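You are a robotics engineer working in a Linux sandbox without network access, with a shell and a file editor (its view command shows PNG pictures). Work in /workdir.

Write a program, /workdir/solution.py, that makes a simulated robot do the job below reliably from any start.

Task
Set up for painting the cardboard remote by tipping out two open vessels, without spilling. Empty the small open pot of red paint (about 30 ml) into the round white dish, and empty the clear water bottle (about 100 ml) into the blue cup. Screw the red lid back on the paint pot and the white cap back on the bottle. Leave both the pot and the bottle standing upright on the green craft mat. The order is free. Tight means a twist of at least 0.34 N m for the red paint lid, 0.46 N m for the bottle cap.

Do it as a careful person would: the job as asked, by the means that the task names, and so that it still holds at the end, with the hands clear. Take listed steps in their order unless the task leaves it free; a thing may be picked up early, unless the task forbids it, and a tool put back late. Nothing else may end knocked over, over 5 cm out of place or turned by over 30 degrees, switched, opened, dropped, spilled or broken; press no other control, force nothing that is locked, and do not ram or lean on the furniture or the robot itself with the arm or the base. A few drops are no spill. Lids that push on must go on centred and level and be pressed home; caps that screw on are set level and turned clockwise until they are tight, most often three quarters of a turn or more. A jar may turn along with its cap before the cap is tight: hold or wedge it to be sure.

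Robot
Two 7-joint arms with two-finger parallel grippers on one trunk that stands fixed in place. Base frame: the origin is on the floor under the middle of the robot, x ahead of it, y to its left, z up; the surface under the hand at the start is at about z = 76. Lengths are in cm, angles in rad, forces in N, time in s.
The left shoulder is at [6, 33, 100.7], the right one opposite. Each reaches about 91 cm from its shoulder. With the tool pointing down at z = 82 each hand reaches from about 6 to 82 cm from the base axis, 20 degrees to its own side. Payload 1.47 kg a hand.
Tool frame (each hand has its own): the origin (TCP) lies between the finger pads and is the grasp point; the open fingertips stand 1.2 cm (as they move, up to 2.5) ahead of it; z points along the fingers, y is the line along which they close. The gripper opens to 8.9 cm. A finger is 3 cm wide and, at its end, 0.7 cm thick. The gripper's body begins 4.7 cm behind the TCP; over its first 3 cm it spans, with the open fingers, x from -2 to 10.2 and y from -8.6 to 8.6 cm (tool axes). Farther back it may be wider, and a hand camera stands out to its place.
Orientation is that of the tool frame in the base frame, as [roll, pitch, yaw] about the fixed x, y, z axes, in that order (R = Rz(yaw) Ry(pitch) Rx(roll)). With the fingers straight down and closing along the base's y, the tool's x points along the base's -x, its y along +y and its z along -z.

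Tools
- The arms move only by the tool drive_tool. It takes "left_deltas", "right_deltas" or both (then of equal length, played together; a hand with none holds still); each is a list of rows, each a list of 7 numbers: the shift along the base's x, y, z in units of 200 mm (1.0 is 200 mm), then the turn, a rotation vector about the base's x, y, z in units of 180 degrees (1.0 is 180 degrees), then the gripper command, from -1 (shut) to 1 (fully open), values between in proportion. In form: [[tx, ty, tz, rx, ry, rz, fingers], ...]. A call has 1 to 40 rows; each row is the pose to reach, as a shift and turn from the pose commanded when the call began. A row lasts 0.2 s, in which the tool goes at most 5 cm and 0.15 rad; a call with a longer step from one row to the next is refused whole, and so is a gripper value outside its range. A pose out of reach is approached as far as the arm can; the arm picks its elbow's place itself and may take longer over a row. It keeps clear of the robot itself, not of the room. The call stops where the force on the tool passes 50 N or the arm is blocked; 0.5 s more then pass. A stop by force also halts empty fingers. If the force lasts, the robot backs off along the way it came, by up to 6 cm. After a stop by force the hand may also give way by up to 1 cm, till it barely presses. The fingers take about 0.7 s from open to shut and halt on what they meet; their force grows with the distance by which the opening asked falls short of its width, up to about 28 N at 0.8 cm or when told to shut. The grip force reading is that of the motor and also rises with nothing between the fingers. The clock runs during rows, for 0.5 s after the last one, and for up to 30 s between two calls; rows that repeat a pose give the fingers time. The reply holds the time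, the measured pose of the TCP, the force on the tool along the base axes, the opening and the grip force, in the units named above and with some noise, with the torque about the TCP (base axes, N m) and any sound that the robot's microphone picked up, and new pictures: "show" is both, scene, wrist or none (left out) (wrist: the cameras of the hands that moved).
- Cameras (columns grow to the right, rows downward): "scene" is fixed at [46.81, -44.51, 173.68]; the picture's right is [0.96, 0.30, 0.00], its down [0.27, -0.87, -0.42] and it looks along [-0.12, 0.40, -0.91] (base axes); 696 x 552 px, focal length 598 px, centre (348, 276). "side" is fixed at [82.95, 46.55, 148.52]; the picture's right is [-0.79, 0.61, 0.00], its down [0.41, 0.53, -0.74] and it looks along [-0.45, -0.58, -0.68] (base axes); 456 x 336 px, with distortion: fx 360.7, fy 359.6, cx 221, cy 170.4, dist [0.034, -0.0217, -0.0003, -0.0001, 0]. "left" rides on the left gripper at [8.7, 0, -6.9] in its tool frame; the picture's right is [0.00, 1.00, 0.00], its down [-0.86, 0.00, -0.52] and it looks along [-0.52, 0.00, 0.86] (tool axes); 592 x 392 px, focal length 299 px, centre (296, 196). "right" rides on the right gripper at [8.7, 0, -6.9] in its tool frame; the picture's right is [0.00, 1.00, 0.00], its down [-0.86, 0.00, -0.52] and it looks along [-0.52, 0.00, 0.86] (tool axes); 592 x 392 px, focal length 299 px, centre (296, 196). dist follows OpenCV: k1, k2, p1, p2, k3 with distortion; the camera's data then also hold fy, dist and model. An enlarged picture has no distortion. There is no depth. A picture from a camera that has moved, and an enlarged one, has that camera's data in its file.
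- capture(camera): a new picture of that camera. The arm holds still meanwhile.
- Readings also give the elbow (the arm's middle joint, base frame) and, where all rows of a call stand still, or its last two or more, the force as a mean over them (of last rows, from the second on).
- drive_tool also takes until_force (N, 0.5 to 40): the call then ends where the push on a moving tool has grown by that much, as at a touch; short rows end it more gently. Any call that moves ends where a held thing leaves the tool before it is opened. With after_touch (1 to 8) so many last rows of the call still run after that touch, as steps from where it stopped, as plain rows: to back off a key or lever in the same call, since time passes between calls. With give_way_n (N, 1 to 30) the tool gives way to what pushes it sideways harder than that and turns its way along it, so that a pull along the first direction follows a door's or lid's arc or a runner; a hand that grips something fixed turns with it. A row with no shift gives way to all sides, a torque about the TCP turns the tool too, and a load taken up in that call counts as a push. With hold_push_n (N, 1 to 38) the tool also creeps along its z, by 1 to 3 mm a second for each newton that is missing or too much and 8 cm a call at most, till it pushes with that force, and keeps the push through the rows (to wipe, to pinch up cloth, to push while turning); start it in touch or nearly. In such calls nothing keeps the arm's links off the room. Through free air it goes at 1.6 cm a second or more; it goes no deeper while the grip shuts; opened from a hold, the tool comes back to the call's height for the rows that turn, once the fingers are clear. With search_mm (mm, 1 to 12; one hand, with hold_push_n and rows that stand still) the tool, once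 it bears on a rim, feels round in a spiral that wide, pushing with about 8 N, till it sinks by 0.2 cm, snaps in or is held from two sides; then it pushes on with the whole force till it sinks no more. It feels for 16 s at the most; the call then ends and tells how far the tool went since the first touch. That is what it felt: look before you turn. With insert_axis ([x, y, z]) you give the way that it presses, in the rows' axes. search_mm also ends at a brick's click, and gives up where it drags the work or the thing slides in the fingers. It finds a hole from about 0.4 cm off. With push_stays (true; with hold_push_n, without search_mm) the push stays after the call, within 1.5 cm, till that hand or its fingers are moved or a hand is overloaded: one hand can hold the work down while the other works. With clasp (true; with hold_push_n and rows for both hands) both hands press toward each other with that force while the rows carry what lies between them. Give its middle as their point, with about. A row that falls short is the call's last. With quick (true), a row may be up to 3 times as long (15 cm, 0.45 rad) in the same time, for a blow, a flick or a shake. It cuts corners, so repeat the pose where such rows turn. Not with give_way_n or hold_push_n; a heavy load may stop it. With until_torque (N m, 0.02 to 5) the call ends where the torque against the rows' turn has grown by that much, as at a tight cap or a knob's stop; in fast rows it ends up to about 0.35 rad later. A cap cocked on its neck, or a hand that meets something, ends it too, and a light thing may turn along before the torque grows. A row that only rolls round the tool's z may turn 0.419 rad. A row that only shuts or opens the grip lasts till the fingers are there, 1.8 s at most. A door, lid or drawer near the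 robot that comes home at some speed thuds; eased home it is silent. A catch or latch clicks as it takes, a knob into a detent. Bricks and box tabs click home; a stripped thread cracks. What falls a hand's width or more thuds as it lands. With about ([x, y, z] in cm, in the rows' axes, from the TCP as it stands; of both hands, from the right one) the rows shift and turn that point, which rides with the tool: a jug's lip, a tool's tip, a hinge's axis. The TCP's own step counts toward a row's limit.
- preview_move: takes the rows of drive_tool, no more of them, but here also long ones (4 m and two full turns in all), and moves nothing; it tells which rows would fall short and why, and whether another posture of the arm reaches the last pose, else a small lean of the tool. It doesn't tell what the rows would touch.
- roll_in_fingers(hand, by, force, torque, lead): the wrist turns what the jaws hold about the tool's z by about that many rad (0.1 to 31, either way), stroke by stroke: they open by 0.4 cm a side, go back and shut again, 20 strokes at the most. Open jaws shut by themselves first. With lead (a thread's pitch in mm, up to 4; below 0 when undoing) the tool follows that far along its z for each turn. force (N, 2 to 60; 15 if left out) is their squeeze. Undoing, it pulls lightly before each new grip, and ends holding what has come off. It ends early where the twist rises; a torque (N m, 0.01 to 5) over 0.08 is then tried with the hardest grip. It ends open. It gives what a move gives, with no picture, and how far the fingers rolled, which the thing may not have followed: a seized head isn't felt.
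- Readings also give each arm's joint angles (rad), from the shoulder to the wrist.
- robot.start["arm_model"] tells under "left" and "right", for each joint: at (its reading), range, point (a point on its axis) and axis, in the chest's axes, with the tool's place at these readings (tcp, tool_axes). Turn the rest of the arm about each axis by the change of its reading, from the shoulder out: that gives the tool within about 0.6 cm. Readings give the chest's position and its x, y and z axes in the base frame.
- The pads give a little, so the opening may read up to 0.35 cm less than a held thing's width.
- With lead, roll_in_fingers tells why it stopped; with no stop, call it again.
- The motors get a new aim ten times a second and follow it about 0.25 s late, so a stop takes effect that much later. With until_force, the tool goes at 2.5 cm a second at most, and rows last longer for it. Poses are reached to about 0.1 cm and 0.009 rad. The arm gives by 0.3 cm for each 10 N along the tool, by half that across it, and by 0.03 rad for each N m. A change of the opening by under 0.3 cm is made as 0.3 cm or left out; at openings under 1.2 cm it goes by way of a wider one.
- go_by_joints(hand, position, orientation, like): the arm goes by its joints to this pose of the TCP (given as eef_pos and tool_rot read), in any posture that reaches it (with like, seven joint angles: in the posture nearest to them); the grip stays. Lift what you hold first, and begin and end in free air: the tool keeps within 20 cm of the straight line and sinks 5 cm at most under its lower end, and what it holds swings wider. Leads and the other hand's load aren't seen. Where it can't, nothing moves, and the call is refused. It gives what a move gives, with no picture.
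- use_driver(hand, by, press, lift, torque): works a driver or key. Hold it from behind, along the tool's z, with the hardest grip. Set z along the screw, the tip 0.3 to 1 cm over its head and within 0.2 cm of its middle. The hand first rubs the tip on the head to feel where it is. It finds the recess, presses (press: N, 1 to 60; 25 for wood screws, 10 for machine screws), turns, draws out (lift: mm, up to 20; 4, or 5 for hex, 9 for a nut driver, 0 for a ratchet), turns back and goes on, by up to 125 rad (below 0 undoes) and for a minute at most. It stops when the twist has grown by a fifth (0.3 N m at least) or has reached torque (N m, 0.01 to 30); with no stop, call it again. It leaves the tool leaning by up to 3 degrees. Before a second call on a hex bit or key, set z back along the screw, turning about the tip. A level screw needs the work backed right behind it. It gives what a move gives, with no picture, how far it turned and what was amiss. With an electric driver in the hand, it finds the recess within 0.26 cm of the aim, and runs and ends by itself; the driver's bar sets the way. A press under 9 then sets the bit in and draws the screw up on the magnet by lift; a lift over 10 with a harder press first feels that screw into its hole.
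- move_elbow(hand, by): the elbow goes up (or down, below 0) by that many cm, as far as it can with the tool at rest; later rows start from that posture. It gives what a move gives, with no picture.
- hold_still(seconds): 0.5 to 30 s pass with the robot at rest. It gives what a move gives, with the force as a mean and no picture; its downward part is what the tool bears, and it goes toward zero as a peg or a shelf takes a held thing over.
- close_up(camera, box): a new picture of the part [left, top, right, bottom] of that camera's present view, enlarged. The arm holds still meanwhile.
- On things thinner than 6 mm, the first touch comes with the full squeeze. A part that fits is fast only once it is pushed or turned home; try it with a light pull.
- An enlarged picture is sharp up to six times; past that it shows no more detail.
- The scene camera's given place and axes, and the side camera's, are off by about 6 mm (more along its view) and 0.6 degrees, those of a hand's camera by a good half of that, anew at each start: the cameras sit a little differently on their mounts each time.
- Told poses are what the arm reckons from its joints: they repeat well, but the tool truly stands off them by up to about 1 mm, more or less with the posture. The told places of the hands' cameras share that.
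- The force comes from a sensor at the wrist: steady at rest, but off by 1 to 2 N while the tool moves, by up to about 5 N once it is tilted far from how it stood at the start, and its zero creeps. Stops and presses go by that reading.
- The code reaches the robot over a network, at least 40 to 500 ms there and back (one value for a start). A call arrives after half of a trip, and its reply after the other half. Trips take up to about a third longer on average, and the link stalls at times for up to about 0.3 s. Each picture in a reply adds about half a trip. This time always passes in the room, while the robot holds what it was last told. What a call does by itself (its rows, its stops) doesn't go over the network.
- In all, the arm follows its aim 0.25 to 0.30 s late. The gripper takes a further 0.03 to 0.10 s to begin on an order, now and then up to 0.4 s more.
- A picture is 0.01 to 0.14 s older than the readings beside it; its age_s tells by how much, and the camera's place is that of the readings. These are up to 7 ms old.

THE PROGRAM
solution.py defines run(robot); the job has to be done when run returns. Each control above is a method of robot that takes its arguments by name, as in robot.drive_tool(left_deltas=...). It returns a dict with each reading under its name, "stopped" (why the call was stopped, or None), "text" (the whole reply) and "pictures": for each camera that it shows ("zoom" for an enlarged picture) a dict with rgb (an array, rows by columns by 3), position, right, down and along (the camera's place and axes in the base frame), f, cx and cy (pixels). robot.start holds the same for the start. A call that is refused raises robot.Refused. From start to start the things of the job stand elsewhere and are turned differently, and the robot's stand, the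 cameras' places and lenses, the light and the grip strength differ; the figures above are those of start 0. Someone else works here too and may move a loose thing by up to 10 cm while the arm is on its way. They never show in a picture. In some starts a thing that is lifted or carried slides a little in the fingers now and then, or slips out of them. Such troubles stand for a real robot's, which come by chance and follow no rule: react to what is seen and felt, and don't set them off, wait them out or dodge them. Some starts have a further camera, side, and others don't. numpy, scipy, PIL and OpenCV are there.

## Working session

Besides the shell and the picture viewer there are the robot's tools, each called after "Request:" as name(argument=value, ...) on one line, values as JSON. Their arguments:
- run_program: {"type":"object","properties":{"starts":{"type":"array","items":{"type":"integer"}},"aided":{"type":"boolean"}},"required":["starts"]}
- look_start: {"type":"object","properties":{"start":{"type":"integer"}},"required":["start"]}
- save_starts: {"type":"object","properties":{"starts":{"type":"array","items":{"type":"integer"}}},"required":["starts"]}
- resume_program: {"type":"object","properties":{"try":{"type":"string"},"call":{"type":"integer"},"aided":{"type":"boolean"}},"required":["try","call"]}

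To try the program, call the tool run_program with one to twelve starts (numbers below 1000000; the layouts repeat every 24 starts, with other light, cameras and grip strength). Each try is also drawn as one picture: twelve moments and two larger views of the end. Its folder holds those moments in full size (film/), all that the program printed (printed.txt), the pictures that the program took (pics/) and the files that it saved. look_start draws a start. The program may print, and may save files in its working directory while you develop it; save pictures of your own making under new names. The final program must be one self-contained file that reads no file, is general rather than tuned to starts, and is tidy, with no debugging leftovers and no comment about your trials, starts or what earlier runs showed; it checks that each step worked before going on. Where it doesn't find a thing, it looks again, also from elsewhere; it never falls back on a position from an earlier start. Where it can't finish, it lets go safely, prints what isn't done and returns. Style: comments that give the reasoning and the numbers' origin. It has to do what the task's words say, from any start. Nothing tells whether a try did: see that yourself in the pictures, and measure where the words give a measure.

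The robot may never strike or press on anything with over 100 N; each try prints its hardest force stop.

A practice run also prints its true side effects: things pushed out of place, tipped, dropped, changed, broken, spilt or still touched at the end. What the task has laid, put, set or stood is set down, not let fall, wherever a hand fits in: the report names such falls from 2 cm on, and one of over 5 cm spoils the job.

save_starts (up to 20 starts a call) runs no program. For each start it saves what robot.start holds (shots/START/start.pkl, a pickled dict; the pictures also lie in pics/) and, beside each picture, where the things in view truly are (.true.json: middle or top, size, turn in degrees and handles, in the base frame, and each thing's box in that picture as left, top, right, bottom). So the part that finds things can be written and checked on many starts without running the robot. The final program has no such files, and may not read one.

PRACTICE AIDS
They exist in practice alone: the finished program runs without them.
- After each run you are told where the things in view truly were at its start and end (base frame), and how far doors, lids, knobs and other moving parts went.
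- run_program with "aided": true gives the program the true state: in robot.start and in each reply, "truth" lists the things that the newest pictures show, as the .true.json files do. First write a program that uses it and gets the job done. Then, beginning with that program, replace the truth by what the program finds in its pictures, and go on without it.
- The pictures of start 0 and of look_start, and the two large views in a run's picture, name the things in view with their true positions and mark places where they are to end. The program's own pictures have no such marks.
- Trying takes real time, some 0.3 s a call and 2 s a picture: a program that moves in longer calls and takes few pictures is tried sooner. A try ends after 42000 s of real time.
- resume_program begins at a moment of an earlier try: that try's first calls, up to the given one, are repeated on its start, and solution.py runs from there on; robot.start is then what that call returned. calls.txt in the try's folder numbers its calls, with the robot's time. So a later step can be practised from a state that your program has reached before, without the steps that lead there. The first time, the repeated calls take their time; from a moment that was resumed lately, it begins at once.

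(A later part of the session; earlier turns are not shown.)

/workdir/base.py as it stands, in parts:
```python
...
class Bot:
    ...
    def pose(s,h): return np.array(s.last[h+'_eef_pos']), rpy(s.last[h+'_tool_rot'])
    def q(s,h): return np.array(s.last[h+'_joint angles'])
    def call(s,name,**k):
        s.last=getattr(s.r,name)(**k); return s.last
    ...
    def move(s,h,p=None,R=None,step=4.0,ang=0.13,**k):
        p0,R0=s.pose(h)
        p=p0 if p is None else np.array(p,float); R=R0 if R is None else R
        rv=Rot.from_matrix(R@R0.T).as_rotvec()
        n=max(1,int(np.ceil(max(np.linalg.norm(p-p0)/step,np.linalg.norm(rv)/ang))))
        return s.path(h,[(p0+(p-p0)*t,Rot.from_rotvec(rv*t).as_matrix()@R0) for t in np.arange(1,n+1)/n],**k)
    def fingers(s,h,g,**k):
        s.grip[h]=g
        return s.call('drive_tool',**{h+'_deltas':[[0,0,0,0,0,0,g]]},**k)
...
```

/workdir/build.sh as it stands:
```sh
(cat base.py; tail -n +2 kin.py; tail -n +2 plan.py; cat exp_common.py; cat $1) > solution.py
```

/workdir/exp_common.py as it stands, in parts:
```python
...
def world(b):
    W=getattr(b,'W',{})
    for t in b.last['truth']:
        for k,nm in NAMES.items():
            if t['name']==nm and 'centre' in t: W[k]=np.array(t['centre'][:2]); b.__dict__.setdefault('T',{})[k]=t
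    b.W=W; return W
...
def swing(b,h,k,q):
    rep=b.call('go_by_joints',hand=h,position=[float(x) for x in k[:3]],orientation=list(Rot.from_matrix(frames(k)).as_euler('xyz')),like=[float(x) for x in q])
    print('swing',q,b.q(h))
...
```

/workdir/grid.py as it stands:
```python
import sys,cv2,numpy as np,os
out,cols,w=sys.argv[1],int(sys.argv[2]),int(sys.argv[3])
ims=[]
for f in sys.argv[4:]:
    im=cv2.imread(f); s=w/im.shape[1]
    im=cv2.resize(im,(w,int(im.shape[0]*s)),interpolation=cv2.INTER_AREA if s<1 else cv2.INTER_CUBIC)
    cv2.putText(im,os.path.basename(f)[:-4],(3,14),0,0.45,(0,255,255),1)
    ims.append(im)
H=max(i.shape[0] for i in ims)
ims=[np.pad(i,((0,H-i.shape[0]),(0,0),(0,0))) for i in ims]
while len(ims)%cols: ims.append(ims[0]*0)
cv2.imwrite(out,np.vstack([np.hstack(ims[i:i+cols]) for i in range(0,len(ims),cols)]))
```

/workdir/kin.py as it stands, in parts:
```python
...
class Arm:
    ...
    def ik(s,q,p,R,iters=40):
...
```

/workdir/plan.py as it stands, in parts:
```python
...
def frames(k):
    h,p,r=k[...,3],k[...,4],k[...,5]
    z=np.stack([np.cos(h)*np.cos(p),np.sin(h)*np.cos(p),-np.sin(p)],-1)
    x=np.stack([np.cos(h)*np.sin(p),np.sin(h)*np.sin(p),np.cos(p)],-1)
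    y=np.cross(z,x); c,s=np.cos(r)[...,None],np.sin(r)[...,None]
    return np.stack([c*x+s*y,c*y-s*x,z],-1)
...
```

```bash
cd /workdir; R=runs/006_start0; head -32 $R/printed.txt | cut -c1-150; grep -n -A22 '^pot head' $R/printed.txt | cut -c1-150; ls $R/pics/*.png | xargs -n1 basename | tr '\n' ' '; python3 grid.py tmp/a.png 7 290 $(ls $R/pics/*zoom.png)
```

```text
bottle head 90.0 70.0 1 0.9903833021159371 0.9375100646589404
swing [ 1.05 -0.45 -1.84  1.89  0.69  2.06 -2.13] [ 1.04 -0.46 -1.82  1.89  0.68  2.05 -2.12]
q [ 1.38 -0.87 -2.18  2.29  0.33  1.36 -2.41] [ 1.39 -0.85 -2.19  2.29  0.35  1.37 -2.43]
open t 13.4 F [-0.7, -0.5, -1.1] T [0.18, -0.02, -0.1] gap 8.89 0.0 [35.8, -36.9, 84.4] 0
shut t 16.9 F [-1.0, -0.6, -1.1] T [0.17, -0.03, -0.17] gap 5.72 26.9 [35.8, -36.8, 84.4] 0
lifted t 21.0 F [-1.1, -0.6, -2.4] T [0.17, -0.02, -0.18] gap 5.72 26.5 [35.8, -36.7, 95.3] 0
there t 27.9 F [-1.1, -0.8, -2.8] T [0.21, -0.1, -0.12] gap 5.72 26.3 [49.2, -5.4, 95.5] 0
tilt 49 t 38.8 F [-0.8, -0.8, -2.7] T [0.18, -0.12, -0.06] gap 5.72 26.3 [44.0, -2.9, 88.7] 49
tilt 56 t 42.1 F [-1.1, -0.8, -2.5] T [0.15, -0.12, -0.1] gap 5.72 27.2 [43.6, -2.6, 87.5] 55
tilt 63 t 45.4 F [-0.8, -0.7, -2.6] T [0.18, -0.12, -0.07] gap 5.72 26.7 [43.3, -2.4, 86.2] 63
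tilt 70 t 48.6 F [-0.6, -1.0, -2.5] T [0.16, -0.1, -0.03] gap 5.72 27.0 [43.1, -2.2, 86.9] 69
tilt 77 t 51.9 F [-0.9, -0.6, -3.0] T [0.23, -0.13, -0.09] gap 5.72 26.8 [43.1, -2.1, 87.9] 77
tilt 84 t 55.2 F [-1.0, -0.8, -2.4] T [0.14, -0.1, -0.11] gap 5.72 26.8 [43.2, -2.0, 88.3] 83
tilt 91 t 58.4 F [-1.0, -0.9, -2.7] T [0.22, -0.11, -0.09] gap 5.72 26.3 [43.5, -2.1, 88.4] 90
tilt 97 t 61.7 F [-0.9, -1.0, -2.3] T [0.24, -0.09, -0.06] gap 5.72 26.1 [43.8, -2.1, 88.6] 97
tilt 104 t 65.0 F [-1.0, -1.1, -2.0] T [0.26, -0.1, -0.08] gap 5.72 26.2 [44.3, -2.2, 89.6] 104
tilt 111 t 68.2 F [-0.8, -0.9, -1.8] T [0.22, -0.09, -0.06] gap 5.72 25.9 [45.0, -2.4, 90.4] 111
tilt 118 t 71.5 F [-0.9, -1.1, -1.6] T [0.2, -0.07, -0.07] gap 5.72 26.2 [45.5, -2.6, 91.3] 118
tilt 125 t 74.8 F [-1.3, -1.0, -1.6] T [0.2, -0.08, -0.13] gap 5.72 25.8 [46.3, -2.9, 92.0] 125
end t 77.4 F [-1.2, -1.1, -1.7] T [0.21, -0.09, -0.1] gap 5.72 25.6 [46.3, -2.9, 92.0] 125
end t 80.2 F [-1.0, -1.1, -1.5] T [0.19, -0.07, -0.08] gap 5.72 25.9 [46.3, -2.9, 92.0] 125
end t 83.0 F [-1.2, -1.1, -1.8] T [0.23, -0.09, -0.09] gap 5.72 25.5 [46.3, -2.9, 92.0] 125
t: 83.0
left_eef_pos: [38.01, 35.93, 113.98]
left_tool_rot: [3.142, 0.0, 3.142]
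left_contact_force: [-0.1, 0.3, 0.3]
left_mean force: [0.04, 0.24, 0.13]
left_torque: [-0.03, -0.02, 0.0]
left_finger_gap: 8.89
left_grasp_force: 0.0
left_joint angles: [0.49, -0.55, -0.389, 2.0, -0.199, 1.656, -3.005]
left_elbow: [-2.88, 40.01, 128.2]
51:pot head -80.0 -85.0 -1 0.9803192323543399 0.9871296500920723
52-swing [ 0.49 -0.17 -0.64  1.99  0.85  1.36 -1.77] [ 0.45 -0.16 -0.61  1.99  0.86  1.36 -1.77]
53-q [ 0.48  0.49 -0.48  2.21  1.52  1.1  -2.54] [ 0.52  0.5  -0.52  2.2   1.53  1.12 -2.54]
54-open t 120.6 F [-0.4, 0.4, -0.5] T [-0.09, -0.07, 0.04] gap 8.89 0.0 [53.4, 16.5, 78.7] 0
55-shut t 124.0 F [-0.5, 0.6, -0.7] T [-0.11, -0.07, 0.04] gap 5.11 28.1 [53.5, 16.5, 78.7] 0
56-lifted t 128.2 F [-0.3, 0.4, -1.2] T [-0.09, -0.06, 0.01] gap 5.11 27.5 [53.4, 16.5, 89.6] 0
57-there t 135.1 F [-0.7, 0.0, -0.9] T [-0.02, -0.08, 0.08] gap 5.11 27.8 [32.8, -12.0, 84.0] 0
58-tilt 53 t 147.2 F [-0.4, -0.1, -1.2] T [-0.06, -0.05, 0.05] gap 5.11 27.7 [32.0, -13.3, 83.9] 52
59-tilt 60 t 150.7 F [-0.4, 0.2, -1.2] T [-0.08, -0.06, 0.04] gap 5.11 27.6 [32.0, -13.3, 83.9] 60
60-tilt 68 t 154.2 F [-0.7, 0.0, -1.2] T [-0.06, -0.07, 0.09] gap 5.11 27.1 [32.2, -13.5, 83.9] 68
61-tilt 75 t 157.6 F [-0.8, 0.0, -1.2] T [-0.07, -0.08, 0.1] gap 5.11 27.8 [32.4, -13.5, 83.7] 75
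62-tilt 83 t 161.1 F [-0.2, 0.2, -1.4] T [-0.12, -0.06, 0.02] gap 5.11 27.2 [32.7, -13.5, 83.9] 83
63-tilt 91 t 164.6 F [-0.8, 0.3, -1.0] T [-0.08, -0.07, 0.12] gap 5.11 27.4 [33.0, -13.3, 83.9] 90
64-tilt 98 t 168.0 F [-0.7, 0.3, -1.0] T [-0.1, -0.06, 0.09] gap 5.11 27.0 [33.5, -13.2, 83.8] 98
65-tilt 105 t 171.5 F [-0.7, 0.1, -0.9] T [-0.08, -0.07, 0.1] gap 5.11 27.7 [33.8, -12.9, 83.8] 105
66-tilt 112 t 175.0 F [-0.6, 0.3, -0.8] T [-0.09, -0.06, 0.08] gap 5.11 27.3 [34.3, -12.7, 83.5] 112
67-tilt 119 t 178.4 F [-0.8, 0.5, -1.1] T [-0.13, -0.07, 0.1] gap 5.11 26.9 [34.6, -12.4, 84.3] 118
68-tilt 125 t 181.9 F [-0.7, -0.4, -1.2] T [-0.13, -0.06, 0.11] gap 5.11 26.9 [34.9, -12.2, 85.2] 125
69-tilt 130 t 185.4 F [-0.6, 0.0, -1.1] T [-0.11, -0.06, 0.09] gap 5.11 26.8 [35.1, -11.9, 86.0] 130
70-end t 188.0 F [-0.9, 0.1, -1.0] T [-0.12, -0.06, 0.12] gap 5.11 27.3 [35.1, -11.9, 86.0] 130
71-end t 190.8 F [-0.6, 0.0, -1.1] T [-0.12, -0.05, 0.09] gap 5.11 27.6 [35.1, -11.9, 86.0] 130
72-end t 193.6 F [-0.8, 0.2, -0.9] T [-0.1, -0.06, 0.12] gap 5.11 27.3 [35.1, -11.9, 86.0] 130
73-t: 193.6
000_left.png 000_right.png 000_scene.png 000_side.png 004_right.png 005_zoom.png 011_right.png 026_right.png 027_zoom.png 030_right.png 031_zoom.png 035_right.png 036_zoom.png 039_right.png 040_zoom.png 044_right.png 045_zoom.png 048_right.png 049_zoom.png 053_right.png 054_zoom.png 057_right.png 058_zoom.png 062_right.png 063_zoom.png 066_right.png 067_zoom.png 071_right.png 072_zoom.png 075_right.png 076_zoom.png 080_right.png 083_right.png 085_right.png 086_right.png 086_scene.png 093_right.png 093_scene.png 098_left.png 099_zoom.png 105_left.png 118_left.png 119_zoom.png 123_left.png 124_zoom.png 127_left.png 128_zoom.png 131_left.png 132_zoom.png 136_left.png 137_zoom.png 140_left.png 141_zoom.png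 145_left.png 146_zoom.png 149_left.png 150_zoom.png 153_left.png 154_zoom.png 158_left.png 159_zoom.png 162_left.png 163_zoom.png 166_left.png 167_zoom.png 171_left.png 173_left.png 175_left.png 176_left.png 176_scene.png 183_left.png 183_scene.png 
```

View /workdir/tmp/a.png

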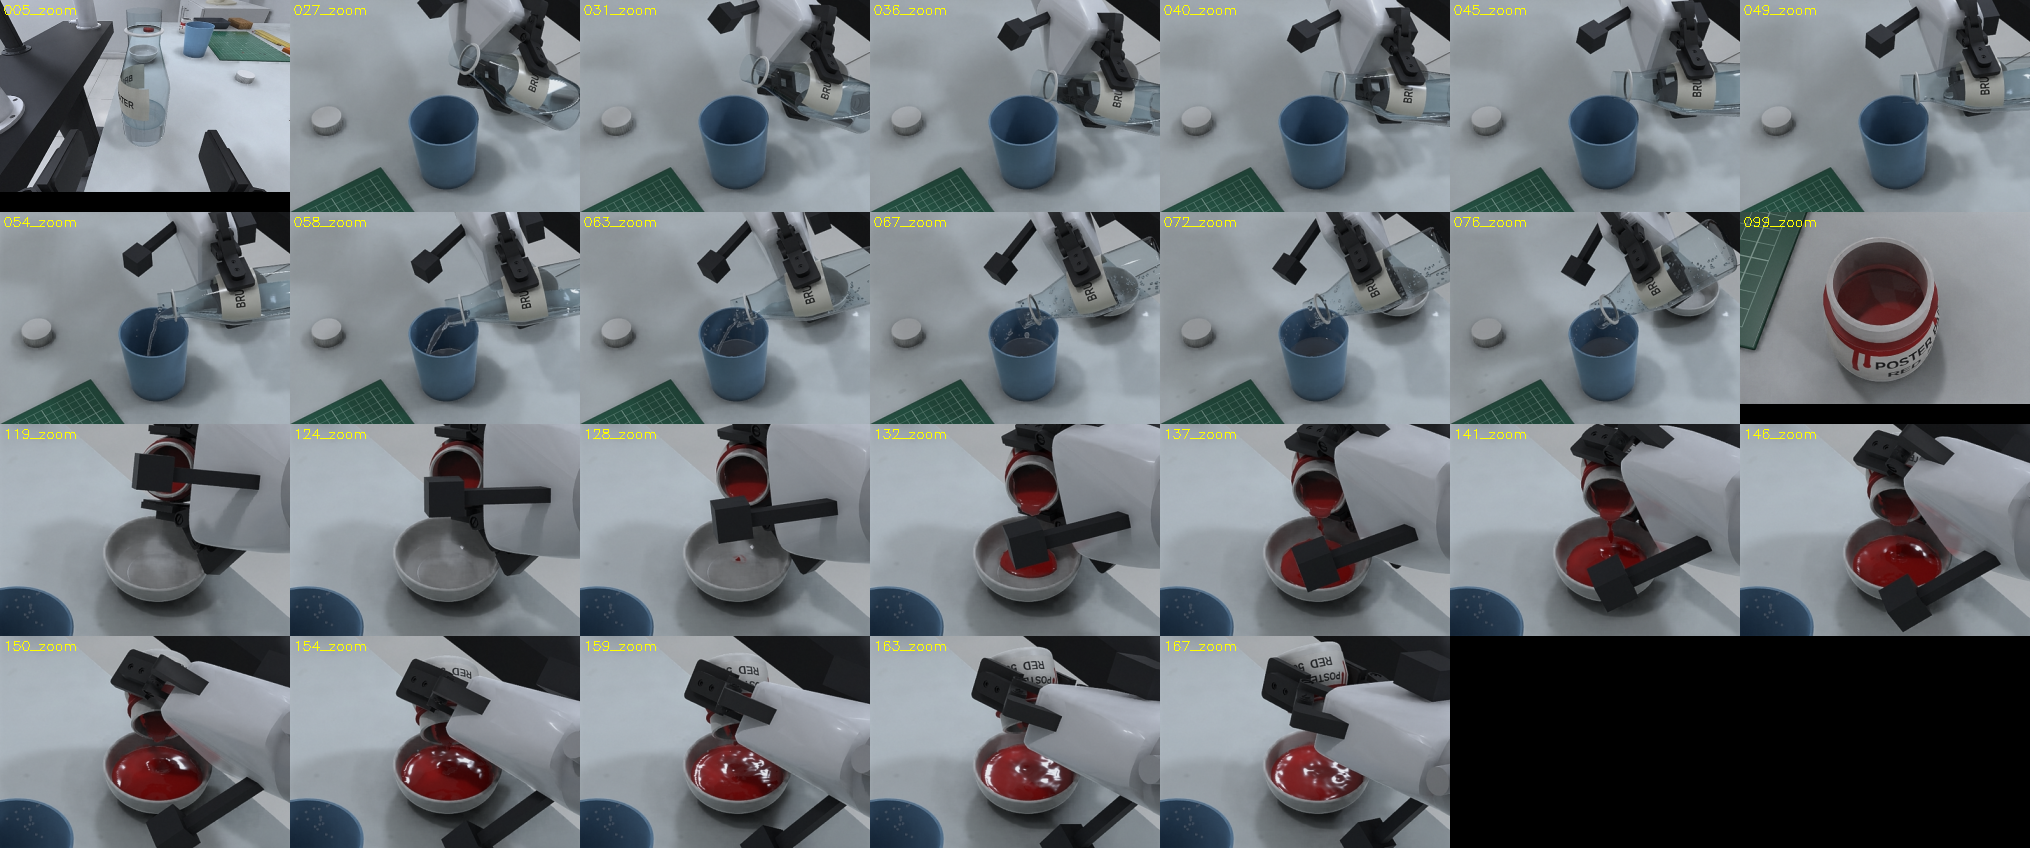

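```bash
cd /workdir; R=runs/006_start0/pics; python3 grid.py tmp/a.png 4 500 $R/004_right.png $R/011_right.png $R/057_right.png $R/085_right.png $R/086_right.png $R/093_right.png $R/098_left.png $R/105_left.png $R/136_left.png $R/175_left.png $R/176_left.png $R/183_left.png
```

```text
(no output)
```

View /workdir/tmp/a.png

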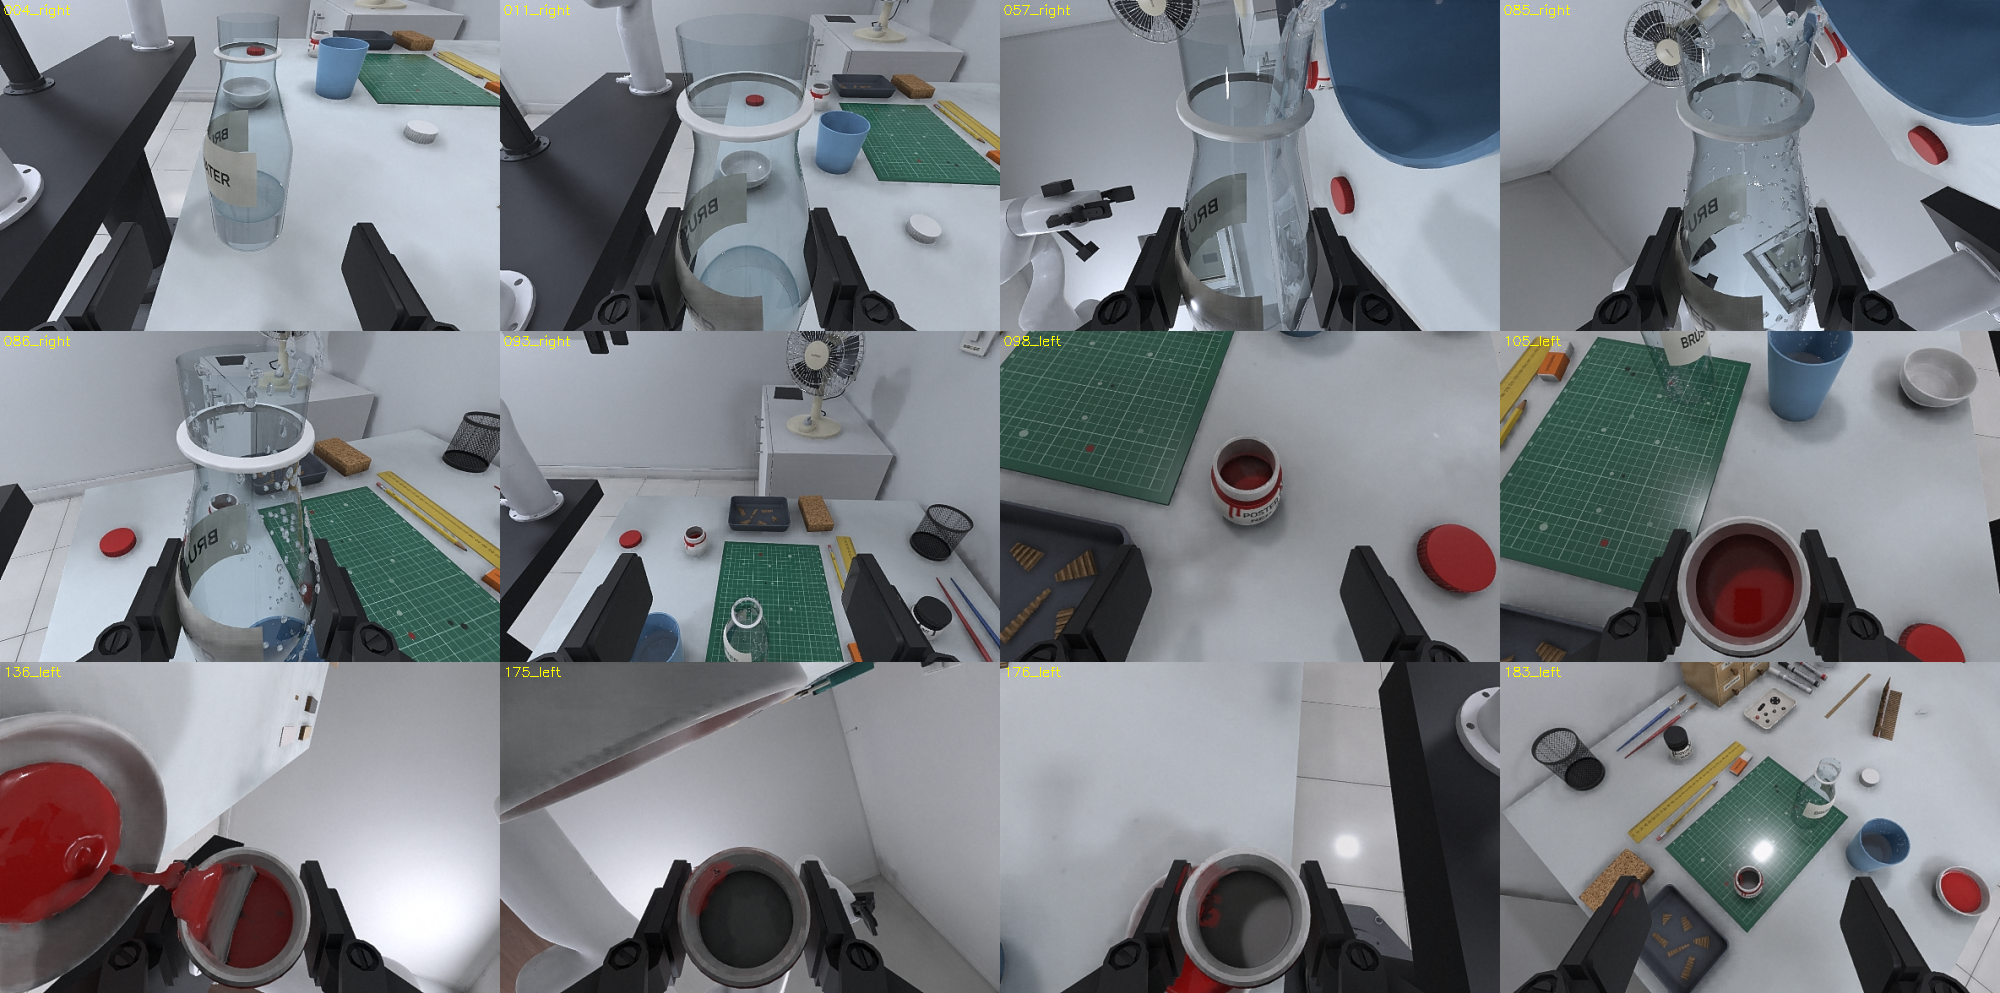

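```bash
cd /workdir
cat > e2.py <<'E'
def run(robot):
    b=Bot(robot); st=pickle.load(open('/workdir/shots/0/start.pkl','rb')) if False else robot.start
    A={h:Arm(st,h) for h in ('left','right')}
    b.call('hold_still',seconds=.5); b.call('capture',camera='scene') if False else None
    b.move('left',[40,38,114])
    h='right'
    def info(tag,r=None):
        r=b.last; world(b); T=b.T
        print(tag,'p',b.pose(h)[0],'q7 %.2f'%b.q(h)[6],'F',r[h+'_contact_force'],'T',r[h+'_torque'],'gap',r[h+'_finger_gap'],'|',*[(T[k]['centre'],T[k]['yaw'],T[k]['tilt']) for k in ('bottle','cap') if k in T],r['stopped'] or '')
    k=np.array([45,-25,105,np.pi,np.pi/2,0]); q,e=A[h].ik([0.2,0,0,1.7,0,1.5,-2.7],k[:3],frames(k)); swing(b,h,k,q[0])
    for gap in (8.9,5.5,4.7,3.8):
        b.fingers(h,gap/8.89*2-1); b.move(h,[45,-25,79.2]); r=b.move(h,[45,-25,76.5],step=.1,until_force=2.5); b.call('hold_still',seconds=.5); print(gap,r[h+'_finger_gap'],b.pose(h)[0],b.last[h+'_contact_force']); b.move(h,[45,-25,80])
    b.fingers(h,5.4/8.89*2-1)
    W=world(b); cap=np.array([59.5,-21.8]); bot=np.array([64.7,-6.0])
    R=frames(np.array([0,0,0,np.pi+.3,np.pi/2,0]))
    b.move(h,list(cap)+[86],R,show='wrist'); b.move(h,list(cap)+[78.6],step=1.5); b.fingers(h,-1,show='wrist'); info('shut')
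    b.move(h,list(cap)+[98],step=3); b.move(h,list(bot)+[98],step=3,show='wrist'); info('over')
    b.move(h,list(bot)+[96.3],step=1);b.move(h,list(bot)+[96.3],step=1,show='wrist'); info('near')
    b.move(h,list(bot)+[93.5],step=.1,until_force=4,show='wrist'); info('touch')
    b.call('drive_tool',right_deltas=[[0,0,0,0,0,0,-1]]*5,hold_push_n=6); info('push')
    for i in range(14):
        r=b.call('drive_tool',right_deltas=[[0,0,0,0,0,-.1*j/np.pi,-1] for j in range(1,5)],hold_push_n=6,until_torque=.5); info('turn%d'%i)
        if r['stopped']: break
    print(b.last['text'])
    b.call('capture',camera='right')
E
sh build.sh e2.py
```

```text
(no output)
```

Request:
resume_program(try="006_start0", call=160, aided=true)

```text
start 0: the program crashed; ended at 228 s after 4 calls; force stops 0; side effects: none; picture: runs/007_start0/film.png
truly, at the start (base frame, cm): red paint pot middle [53.4, 16.5, 78.7], turned -116.0 degrees; mixing dish middle [35.5, -10.9, 77.5], turned -93.0 degrees; green craft mat top [69.7, 2.9, 76.3], turned -92.0 degrees; water bottle middle [35.8, -36.9, 84.4], turned -85.0 degrees; brush water cup middle [51.5, -6.5, 80.3], turned -141.0 degrees; red paint lid middle [37.6, 18.8, 76.6], turned -92.0 degrees; bottle cap middle [59.5, -21.8, 76.8], turned -92.0 degrees; green craft mat middle [69.7, 2.9, 76.1], turned -93.0 degrees; card offcut middle [64.4, 24.5, 76.5], turned 38.0 degrees; card offcut middle [63.5, 28.6, 76.5], turned -67.0 degrees
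truly, at the end (base frame, cm): red paint pot middle [64.7, 11.9, 79.0], turned -86.0 degrees; mixing dish middle [35.5, -10.9, 77.5], turned -93.0 degrees; green craft mat top [69.7, 2.9, 76.3], turned -92.0 degrees; water bottle middle [64.7, -6.0, 84.7], turned -84.0 degrees; brush water cup middle [51.5, -6.5, 80.3], turned -141.0 degrees; bottle cap middle [59.5, -21.8, 76.8], turned -92.0 degrees; cover panel middle [64.8, -42.0, 76.1], turned -70.0 degrees; remote shell middle [67.3, -41.6, 77.7], turned -70.0 degrees; open glue tube middle [59.4, -47.3, 76.3], turned 157.0 degrees; red paint lid middle [37.6, 18.8, 76.6], turned -92.0 degrees
swing [ 0.2  -0.27 -0.    2.09 -0.    1.33 -2.94] [ 0.21 -0.28 -0.01  2.09 -0.    1.33 -2.94]
Traceback (most recent call last):
  File "solution.py", line 248, in run
    b.fingers(h,gap/8.89*2-1); b.move(h,[45,-25,79.2]); r=b.move(h,[45,-25,76.5],step=.1,until_force=2.5); b.call('hold_still',seconds=.5); print(gap,r[h+'_finger_gap'],b.pose(h)[0],b.last[h+'_contact_force']); b.move(h,[45,-25,80])
    ~~~~~~~~~^^^^^^^^^^^^^^^^
  File "solution.py", line 35, in fingers
    return s.call('drive_tool',**{h+'_deltas':[[0,0,0,0,0,0,g]]},**k)
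           ~~~~~~^^^^^^^^^^^^^^^^^^^^^^^^^^^^^^^^^^^^^^^^^^^^^^^^^^^^
  File "solution.py", line 19, in call
    s.last=getattr(s.r,name)(**k); return s.last
           ~~~~~~~~~~~~~~~~~^^^^^
Refused: 1.0022497187851518 is not a number from -1 to 1
```

```bash
cd /workdir; sed -i 's/        s.grip\[h\]=g$/        g=s.grip[h]=float(np.clip(g,-1,1))/' base.py; sh build.sh e2.py
```

```text
(no output)
```

Request:
resume_program(try="006_start0", call=160, aided=true)

```text
start 0: the program ran to its end; ended at 298 s after 48 calls; force stops 0; side effects: water bottle tipped; water bottle/cap is still touched; picture: runs/008_start0/film.png
truly, at the start (base frame, cm): red paint pot middle [53.4, 16.5, 78.7], turned -116.0 degrees; mixing dish middle [35.5, -10.9, 77.5], turned -93.0 degrees; green craft mat top [69.7, 2.9, 76.3], turned -92.0 degrees; water bottle middle [35.8, -36.9, 84.4], turned -85.0 degrees; brush water cup middle [51.5, -6.5, 80.3], turned -141.0 degrees; red paint lid middle [37.6, 18.8, 76.6], turned -92.0 degrees; bottle cap middle [59.5, -21.8, 76.8], turned -92.0 degrees; green craft mat middle [69.7, 2.9, 76.1], turned -93.0 degrees; card offcut middle [64.4, 24.5, 76.5], turned 38.0 degrees; card offcut middle [63.5, 28.6, 76.5], turned -67.0 degrees
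truly, at the end (base frame, cm): red paint pot middle [64.7, 11.9, 79.0], turned -86.0 degrees; mixing dish middle [35.5, -10.9, 77.5], turned -93.0 degrees; green craft mat top [69.7, 2.9, 76.3], turned -91.0 degrees; water bottle middle [62.0, -20.1, 79.2], turned 87.0 degrees; brush water cup middle [51.5, -6.5, 80.3], turned -141.0 degrees; bottle cap middle [64.8, -6.0, 91.8], turned -52.0 degrees; green craft mat middle [69.7, 2.9, 76.1], turned -93.0 degrees; eraser middle [82.9, -6.9, 76.6], turned -84.0 degrees; pencil middle [83.8, 8.6, 76.4], turned -90.0 degrees; ruler middle [87.2, 4.5, 76.1], turned -93.0 degrees; number key middle [86.2, -20.2, 76.5], turned -62.0 degrees; power key middle [88.8, -19.6, 76.5], turned 119.0 degrees; number key middle [87.8, -21.7, 76.5], turned 122.0 degrees; number key middle [86.9, -23.7, 76.5], turned -116.0 degrees; black paint lid middle [95.6, -0.8, 81.1], turned -82.0 degrees; number key middle [85.7, -25.9, 76.5], turned -99.0 degrees
 -5.3, 84.9], -91.0, 5) ([64.8, -5.9, 94.1], -160.0, 0) 
turn3 p [64.75 -5.81 95.88] q7 -1.27 F [0.0, 0.0, 7.2] T [0.19, 0.07, 0.01] gap 3.71 | ([65.6, -5.3, 84.9], -100.0, 7) ([64.8, -5.9, 94.1], 177.0, 1) 
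turn4 p [64.79 -5.87 95.9 ] q7 -0.90 F [0.0, -0.2, 6.1] T [0.19, 0.0, 0.01] gap 3.71 | ([65.9, -5.4, 84.9], -111.0, 8) ([64.8, -5.9, 94.2], 154.0, 1) 
turn5 p [64.79 -5.89 95.95] q7 -0.52 F [0.1, -0.3, 6.6] T [0.16, -0.04, 0.01] gap 3.71 | ([66.1, -5.6, 84.9], -120.0, 10) ([64.8, -5.9, 94.2], 131.0, 1) 
turn6 p [64.78 -5.92 96.01] q7 -0.14 F [0.2, -0.2, 5.4] T [0.09, -0.05, 0.0] gap 3.71 | ([66.2, -5.9, 85.0], -121.0, 11) ([64.8, -6.0, 94.3], 108.0, 1) 
turn7 p [64.8  -5.98 96.06] q7 0.24 F [0.4, 0.0, 5.4] T [0.0, -0.02, 0.0] gap 3.71 | ([66.2, -6.3, 85.0], -128.0, 13) ([64.8, -6.0, 94.3], 85.0, 1) 
turn8 p [64.82 -5.99 96.04] q7 0.62 F [0.6, -0.7, 6.0] T [0.02, 0.0, 0.0] gap 3.71 | ([66.1, -6.6, 85.0], -130.0, 15) ([64.8, -6.0, 94.3], 62.0, 1) 
turn9 p [64.73 -5.96 96.02] q7 1.00 F [0.0, -1.0, 4.3] T [0.09, -0.04, -0.01] gap 3.71 | ([65.7, -6.8, 85.0], -130.0, 15) ([64.7, -5.9, 94.3], 39.0, 1) 
turn10 p [64.85 -5.98 96.  ] q7 1.38 F [0.0, -0.6, 6.7] T [-0.07, 0.0, 0.0] gap 3.71 | ([65.5, -7.0, 85.0], -142.0, 16) ([64.9, -6.0, 94.3], 17.0, 0) 
turn11 p [64.77 -6.05 95.08] q7 1.76 F [0.4, -0.4, 0.8] T [0.07, 0.07, -0.01] gap 3.71 | ([63.2, -20.0, 79.2], 155.0, 100) ([64.8, -6.0, 93.4], -7.0, 1) 
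turn12 p [64.79 -6.02 94.37] q7 2.13 F [0.8, -0.4, 1.2] T [0.06, 0.1, 0.0] gap 3.71 | ([62.0, -20.1, 79.2], 87.0, 101) ([64.8, -6.0, 92.6], -29.0, 0) 
turn13 p [64.72 -5.93 93.47] q7 2.51 F [0.5, -0.4, 0.6] T [0.08, 0.08, 0.0] gap 3.71 | ([62.0, -20.1, 79.2], 87.0, 101) ([64.8, -5.9, 91.8], -52.0, 0) 
t: 297.9
left_eef_pos: [40.15, 37.96, 113.94]
left_tool_rot: [-3.14, -0.925, -0.873]
left_contact_force: [-0.4, 0.6, -0.2]
left_torque: [-0.06, -0.09, -0.01]
left_finger_gap: 8.89
left_grasp_force: 0.0
left_joint angles: [0.182, -0.855, -0.588, 2.428, 0.456, 1.117, -1.321]
left_elbow: [-12.38, 39.27, 123.21]
right_eef_pos: [64.72, -5.93, 93.47]
right_tool_rot: [-3.14, -0.004, -2.157]
right_contact_force: [0.5, -0.4, 0.6]
right_torque: [0.08, 0.08, 0.0]
right_finger_gap: 3.71
right_grasp_force: 28.2
right_joint angles: [0.592, 0.672, -0.246, 1.203, 0.155, 1.288, 2.51]
right_elbow: [25.2, -21.69, 120.51]
right joints allow a turn about the tool's z of: [0.698, -5.934]
chest position: [-0.0, -0.0, 100.7]
chest axes: [[1.0, 0.0, 0.0], [0.0, 1.0, 0.0], [0.0, 0.0, 1.0]]
```

```bash
cd /workdir; cut -c1-260 runs/008_start0/printed.txt | head -30; ls runs/008_start0/pics/*png
```

```text
swing [ 0.2  -0.27 -0.    2.09 -0.    1.33 -2.94] [ 0.22 -0.28 -0.01  2.09 -0.    1.33 -2.94]
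stopped stopped in row 23 (right hand): the force on the tool changed by as much as was asked; the commanded pose now lies on the row's line, as far along as the tool got
8.9 8.89 [ 45.08 -24.98  77.22] [0.2, -0.3, 1.0]
stopped stopped in row 13 (right hand): the force on the tool changed by as much as was asked; the commanded pose now lies on the row's line, as far along as the tool got
5.5 5.47 [ 45.06 -24.98  78.19] [0.2, -0.3, 1.2]
stopped stopped in row 12 (right hand): the force on the tool changed by as much as was asked; the commanded pose now lies on the row's line, as far along as the tool got
4.7 4.68 [ 45.06 -24.98  78.32] [0.2, -0.4, 1.1]
stopped stopped in row 9 (right hand): the force on the tool changed by as much as was asked; the commanded pose now lies on the row's line, as far along as the tool got
3.8 3.82 [ 44.99 -25.02  78.43] [0.4, -0.6, 0.8]
shut p [ 59.42 -21.75  78.56] q7 -3.00 F [0.3, -0.6, 0.4] T [0.11, 0.06, 0.0] gap 3.71 | ([64.7, -6.0, 84.7], -84.0, 0) ([59.5, -21.8, 76.8], -91.0, 0) 
over p [64.77 -5.91 98.05] q7 -2.79 F [0.1, -0.2, 0.4] T [0.04, 0.02, 0.0] gap 3.71 | ([64.7, -6.0, 84.7], -84.0, 0) ([64.8, -5.9, 96.3], -91.0, 0) 
near p [64.68 -6.05 96.38] q7 -2.79 F [0.5, -0.4, 0.5] T [0.07, 0.09, 0.0] gap 3.71 | ([64.7, -6.0, 84.7], -84.0, 0) ([64.8, -6.1, 94.6], -91.0, 0) 
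stopped stopped in row 12 (right hand): the force on the tool changed by as much as was asked; the commanded pose now lies on the row's line, as far along as the tool got
touch p [64.76 -5.98 95.69] q7 -2.78 F [-0.1, -0.7, 1.5] T [0.1, 0.02, 0.0] gap 3.71 | ([64.7, -6.0, 84.7], -84.0, 0) ([64.8, -6.0, 93.9], -91.0, 0) stopped in row 12 (right hand): the force on the tool changed by as much as was asked; the commanded pose now l
push p [64.77 -5.97 95.67] q7 -2.78 F [-0.2, -0.6, 6.0] T [0.16, 0.15, 0.0] gap 3.71 | ([64.7, -6.0, 84.7], -84.0, 0) ([64.8, -6.0, 93.9], -91.0, 0) 
turn0 p [64.73 -5.99 95.74] q7 -2.41 F [-0.4, -1.0, 6.2] T [0.16, 0.14, 0.01] gap 3.71 | ([64.9, -5.7, 84.8], -84.0, 2) ([64.8, -6.0, 94.0], -114.0, 0) 
turn1 p [64.79 -5.89 95.76] q7 -2.03 F [-0.4, -0.6, 6.8] T [0.18, 0.14, 0.01] gap 3.71 | ([65.1, -5.5, 84.8], -86.0, 4) ([64.8, -5.9, 94.0], -137.0, 1) 
turn2 p [64.71 -5.85 95.83] q7 -1.66 F [-0.4, -0.6, 6.1] T [0.2, 0.07, 0.01] gap 3.71 | ([65.3, -5.3, 84.9], -91.0, 5) ([64.8, -5.9, 94.1], -160.0, 0) 
turn3 p [64.75 -5.81 95.88] q7 -1.27 F [0.0, 0.0, 7.2] T [0.19, 0.07, 0.01] gap 3.71 | ([65.6, -5.3, 84.9], -100.0, 7) ([64.8, -5.9, 94.1], 177.0, 1) 
turn4 p [64.79 -5.87 95.9 ] q7 -0.90 F [0.0, -0.2, 6.1] T [0.19, 0.0, 0.01] gap 3.71 | ([65.9, -5.4, 84.9], -111.0, 8) ([64.8, -5.9, 94.2], 154.0, 1) 
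turn5 p [64.79 -5.89 95.95] q7 -0.52 F [0.1, -0.3, 6.6] T [0.16, -0.04, 0.01] gap 3.71 | ([66.1, -5.6, 84.9], -120.0, 10) ([64.8, -5.9, 94.2], 131.0, 1) 
turn6 p [64.78 -5.92 96.01] q7 -0.14 F [0.2, -0.2, 5.4] T [0.09, -0.05, 0.0] gap 3.71 | ([66.2, -5.9, 85.0], -121.0, 11) ([64.8, -6.0, 94.3], 108.0, 1) 
turn7 p [64.8  -5.98 96.06] q7 0.24 F [0.4, 0.0, 5.4] T [0.0, -0.02, 0.0] gap 3.71 | ([66.2, -6.3, 85.0], -128.0, 13) ([64.8, -6.0, 94.3], 85.0, 1) 
turn8 p [64.82 -5.99 96.04] q7 0.62 F [0.6, -0.7, 6.0] T [0.02, 0.0, 0.0] gap 3.71 | ([66.1, -6.6, 85.0], -130.0, 15) ([64.8, -6.0, 94.3], 62.0, 1) 
turn9 p [64.73 -5.96 96.02] q7 1.00 F [0.0, -1.0, 4.3] T [0.09, -0.04, -0.01] gap 3.71 | ([65.7, -6.8, 85.0], -130.0, 15) ([64.7, -5.9, 94.3], 39.0, 1) 
turn10 p [64.85 -5.98 96.  ] q7 1.38 F [0.0, -0.6, 6.7] T [-0.07, 0.0, 0.0] gap 3.71 | ([65.5, -7.0, 85.0], -142.0, 16) ([64.9, -6.0, 94.3], 17.0, 0) 
turn11 p [64.77 -6.05 95.08] q7 1.76 F [0.4, -0.4, 0.8] T [0.07, 0.07, -0.01] gap 3.71 | ([63.2, -20.0, 79.2], 155.0, 100) ([64.8, -6.0, 93.4], -7.0, 1) 
turn12 p [64.79 -6.02 94.37] q7 2.13 F [0.8, -0.4, 1.2] T [0.06, 0.1, 0.0] gap 3.71 | ([62.0, -20.1, 79.2], 87.0, 101) ([64.8, -6.0, 92.6], -29.0, 0) 
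turn13 p [64.72 -5.93 93.47] q7 2.51 F [0.5, -0.4, 0.6] T [0.08, 0.08, 0.0] gap 3.71 | ([62.0, -20.1, 79.2], 87.0, 101) ([64.8, -5.9, 91.8], -52.0, 0) 
t: 297.9
runs/008_start0/pics/217_right.png
runs/008_start0/pics/219_right.png
runs/008_start0/pics/221_right.png
runs/008_start0/pics/224_right.png
runs/008_start0/pics/225_right.png
runs/008_start0/pics/242_right.png
```

```bash
cd /workdir; R=runs/008_start0; sed -n '183,196p' $R/calls.txt; wc -l $R/calls.txt; python3 grid.py tmp/a.png 3 592 $R/pics/217_right.png $R/pics/219_right.png $R/pics/221_right.png $R/pics/224_right.png $R/pics/225_right.png
```

```text
183 258.4 s drive_tool
184 259.7 s drive_tool
185 261.5 s drive_tool
186 263.2 s drive_tool
187 264.7 s drive_tool
188 266.9 s drive_tool
189 269.5 s drive_tool
190 271.5 s drive_tool
191 272.4 s drive_tool
192 275.4 s drive_tool
193 277.1 s drive_tool
194 278.6 s drive_tool
195 280.1 s drive_tool
196 281.5 s drive_tool
208 runs/008_start0/calls.txt
```

View /workdir/tmp/a.png

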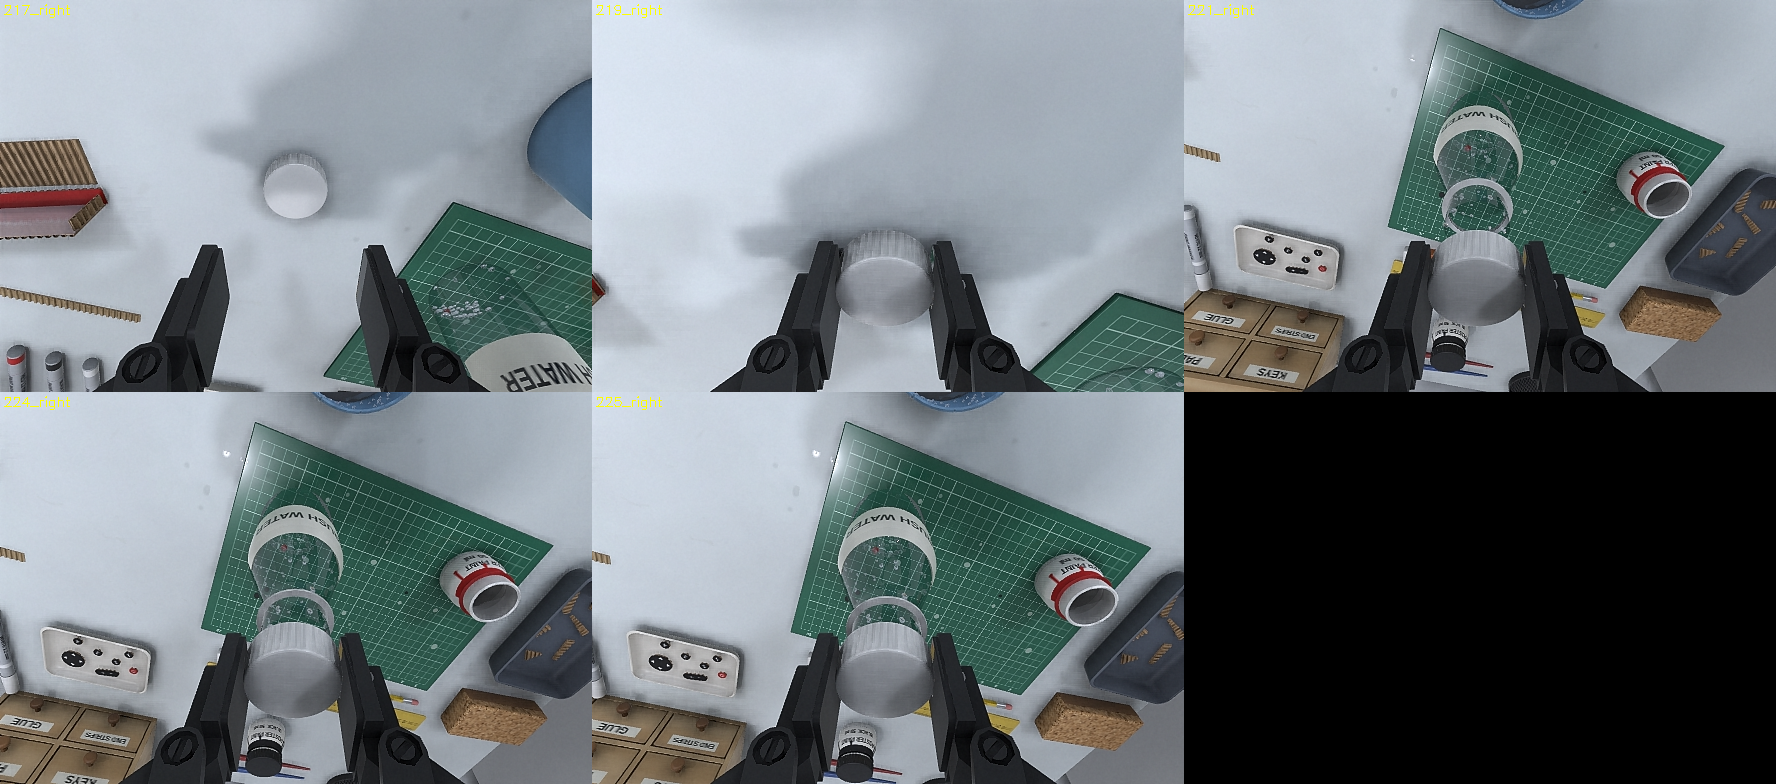

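```bash
cd /workdir; cat > e3.py <<'E'
def run(robot):
    b=Bot(robot); h='right'; b.grip[h]=-1
    def info(tag,r=None):
        r=b.last; world(b); T=b.T
        print(tag,'p',b.pose(h)[0],'q7 %.2f'%b.q(h)[6],'F',r[h+'_contact_force'],'T',r[h+'_torque'],'gap',r[h+'_finger_gap'],'|',*[(T[k]['centre'],T[k]['yaw'],T[k]['tilt']) for k in ('bottle','cap') if k in T],r['stopped'] or '')
    info('start'); p0=b.pose(h)[0]
    for d in ((0,0),(.1,0),(-.1,0),(0,.1),(0,-.1),(-.2,0),(.2,0)):
        tgt=np.array([64.7+d[0],-6.0+d[1],96.1])
        b.move(h,tgt); b.move(h,tgt)
        r=b.call('drive_tool',right_deltas=[[0,0,-.005*j,0,0,0,-1] for j in range(1,16)],until_force=3); b.call('hold_still',seconds=.5); info(str(d))
        b.move(h,b.pose(h)[0]*[1,1,0]+[0,0,96.1])
    b.move(h,[64.7,-6,96.1])
    r=b.call('drive_tool',right_deltas=[[0,0,0,0,0,0,-1]]*3,hold_push_n=8,search_mm=4,show='wrist'); info('search'); print(r['text'])
E
sh build.sh e3.py
```

```text
(no output)
```

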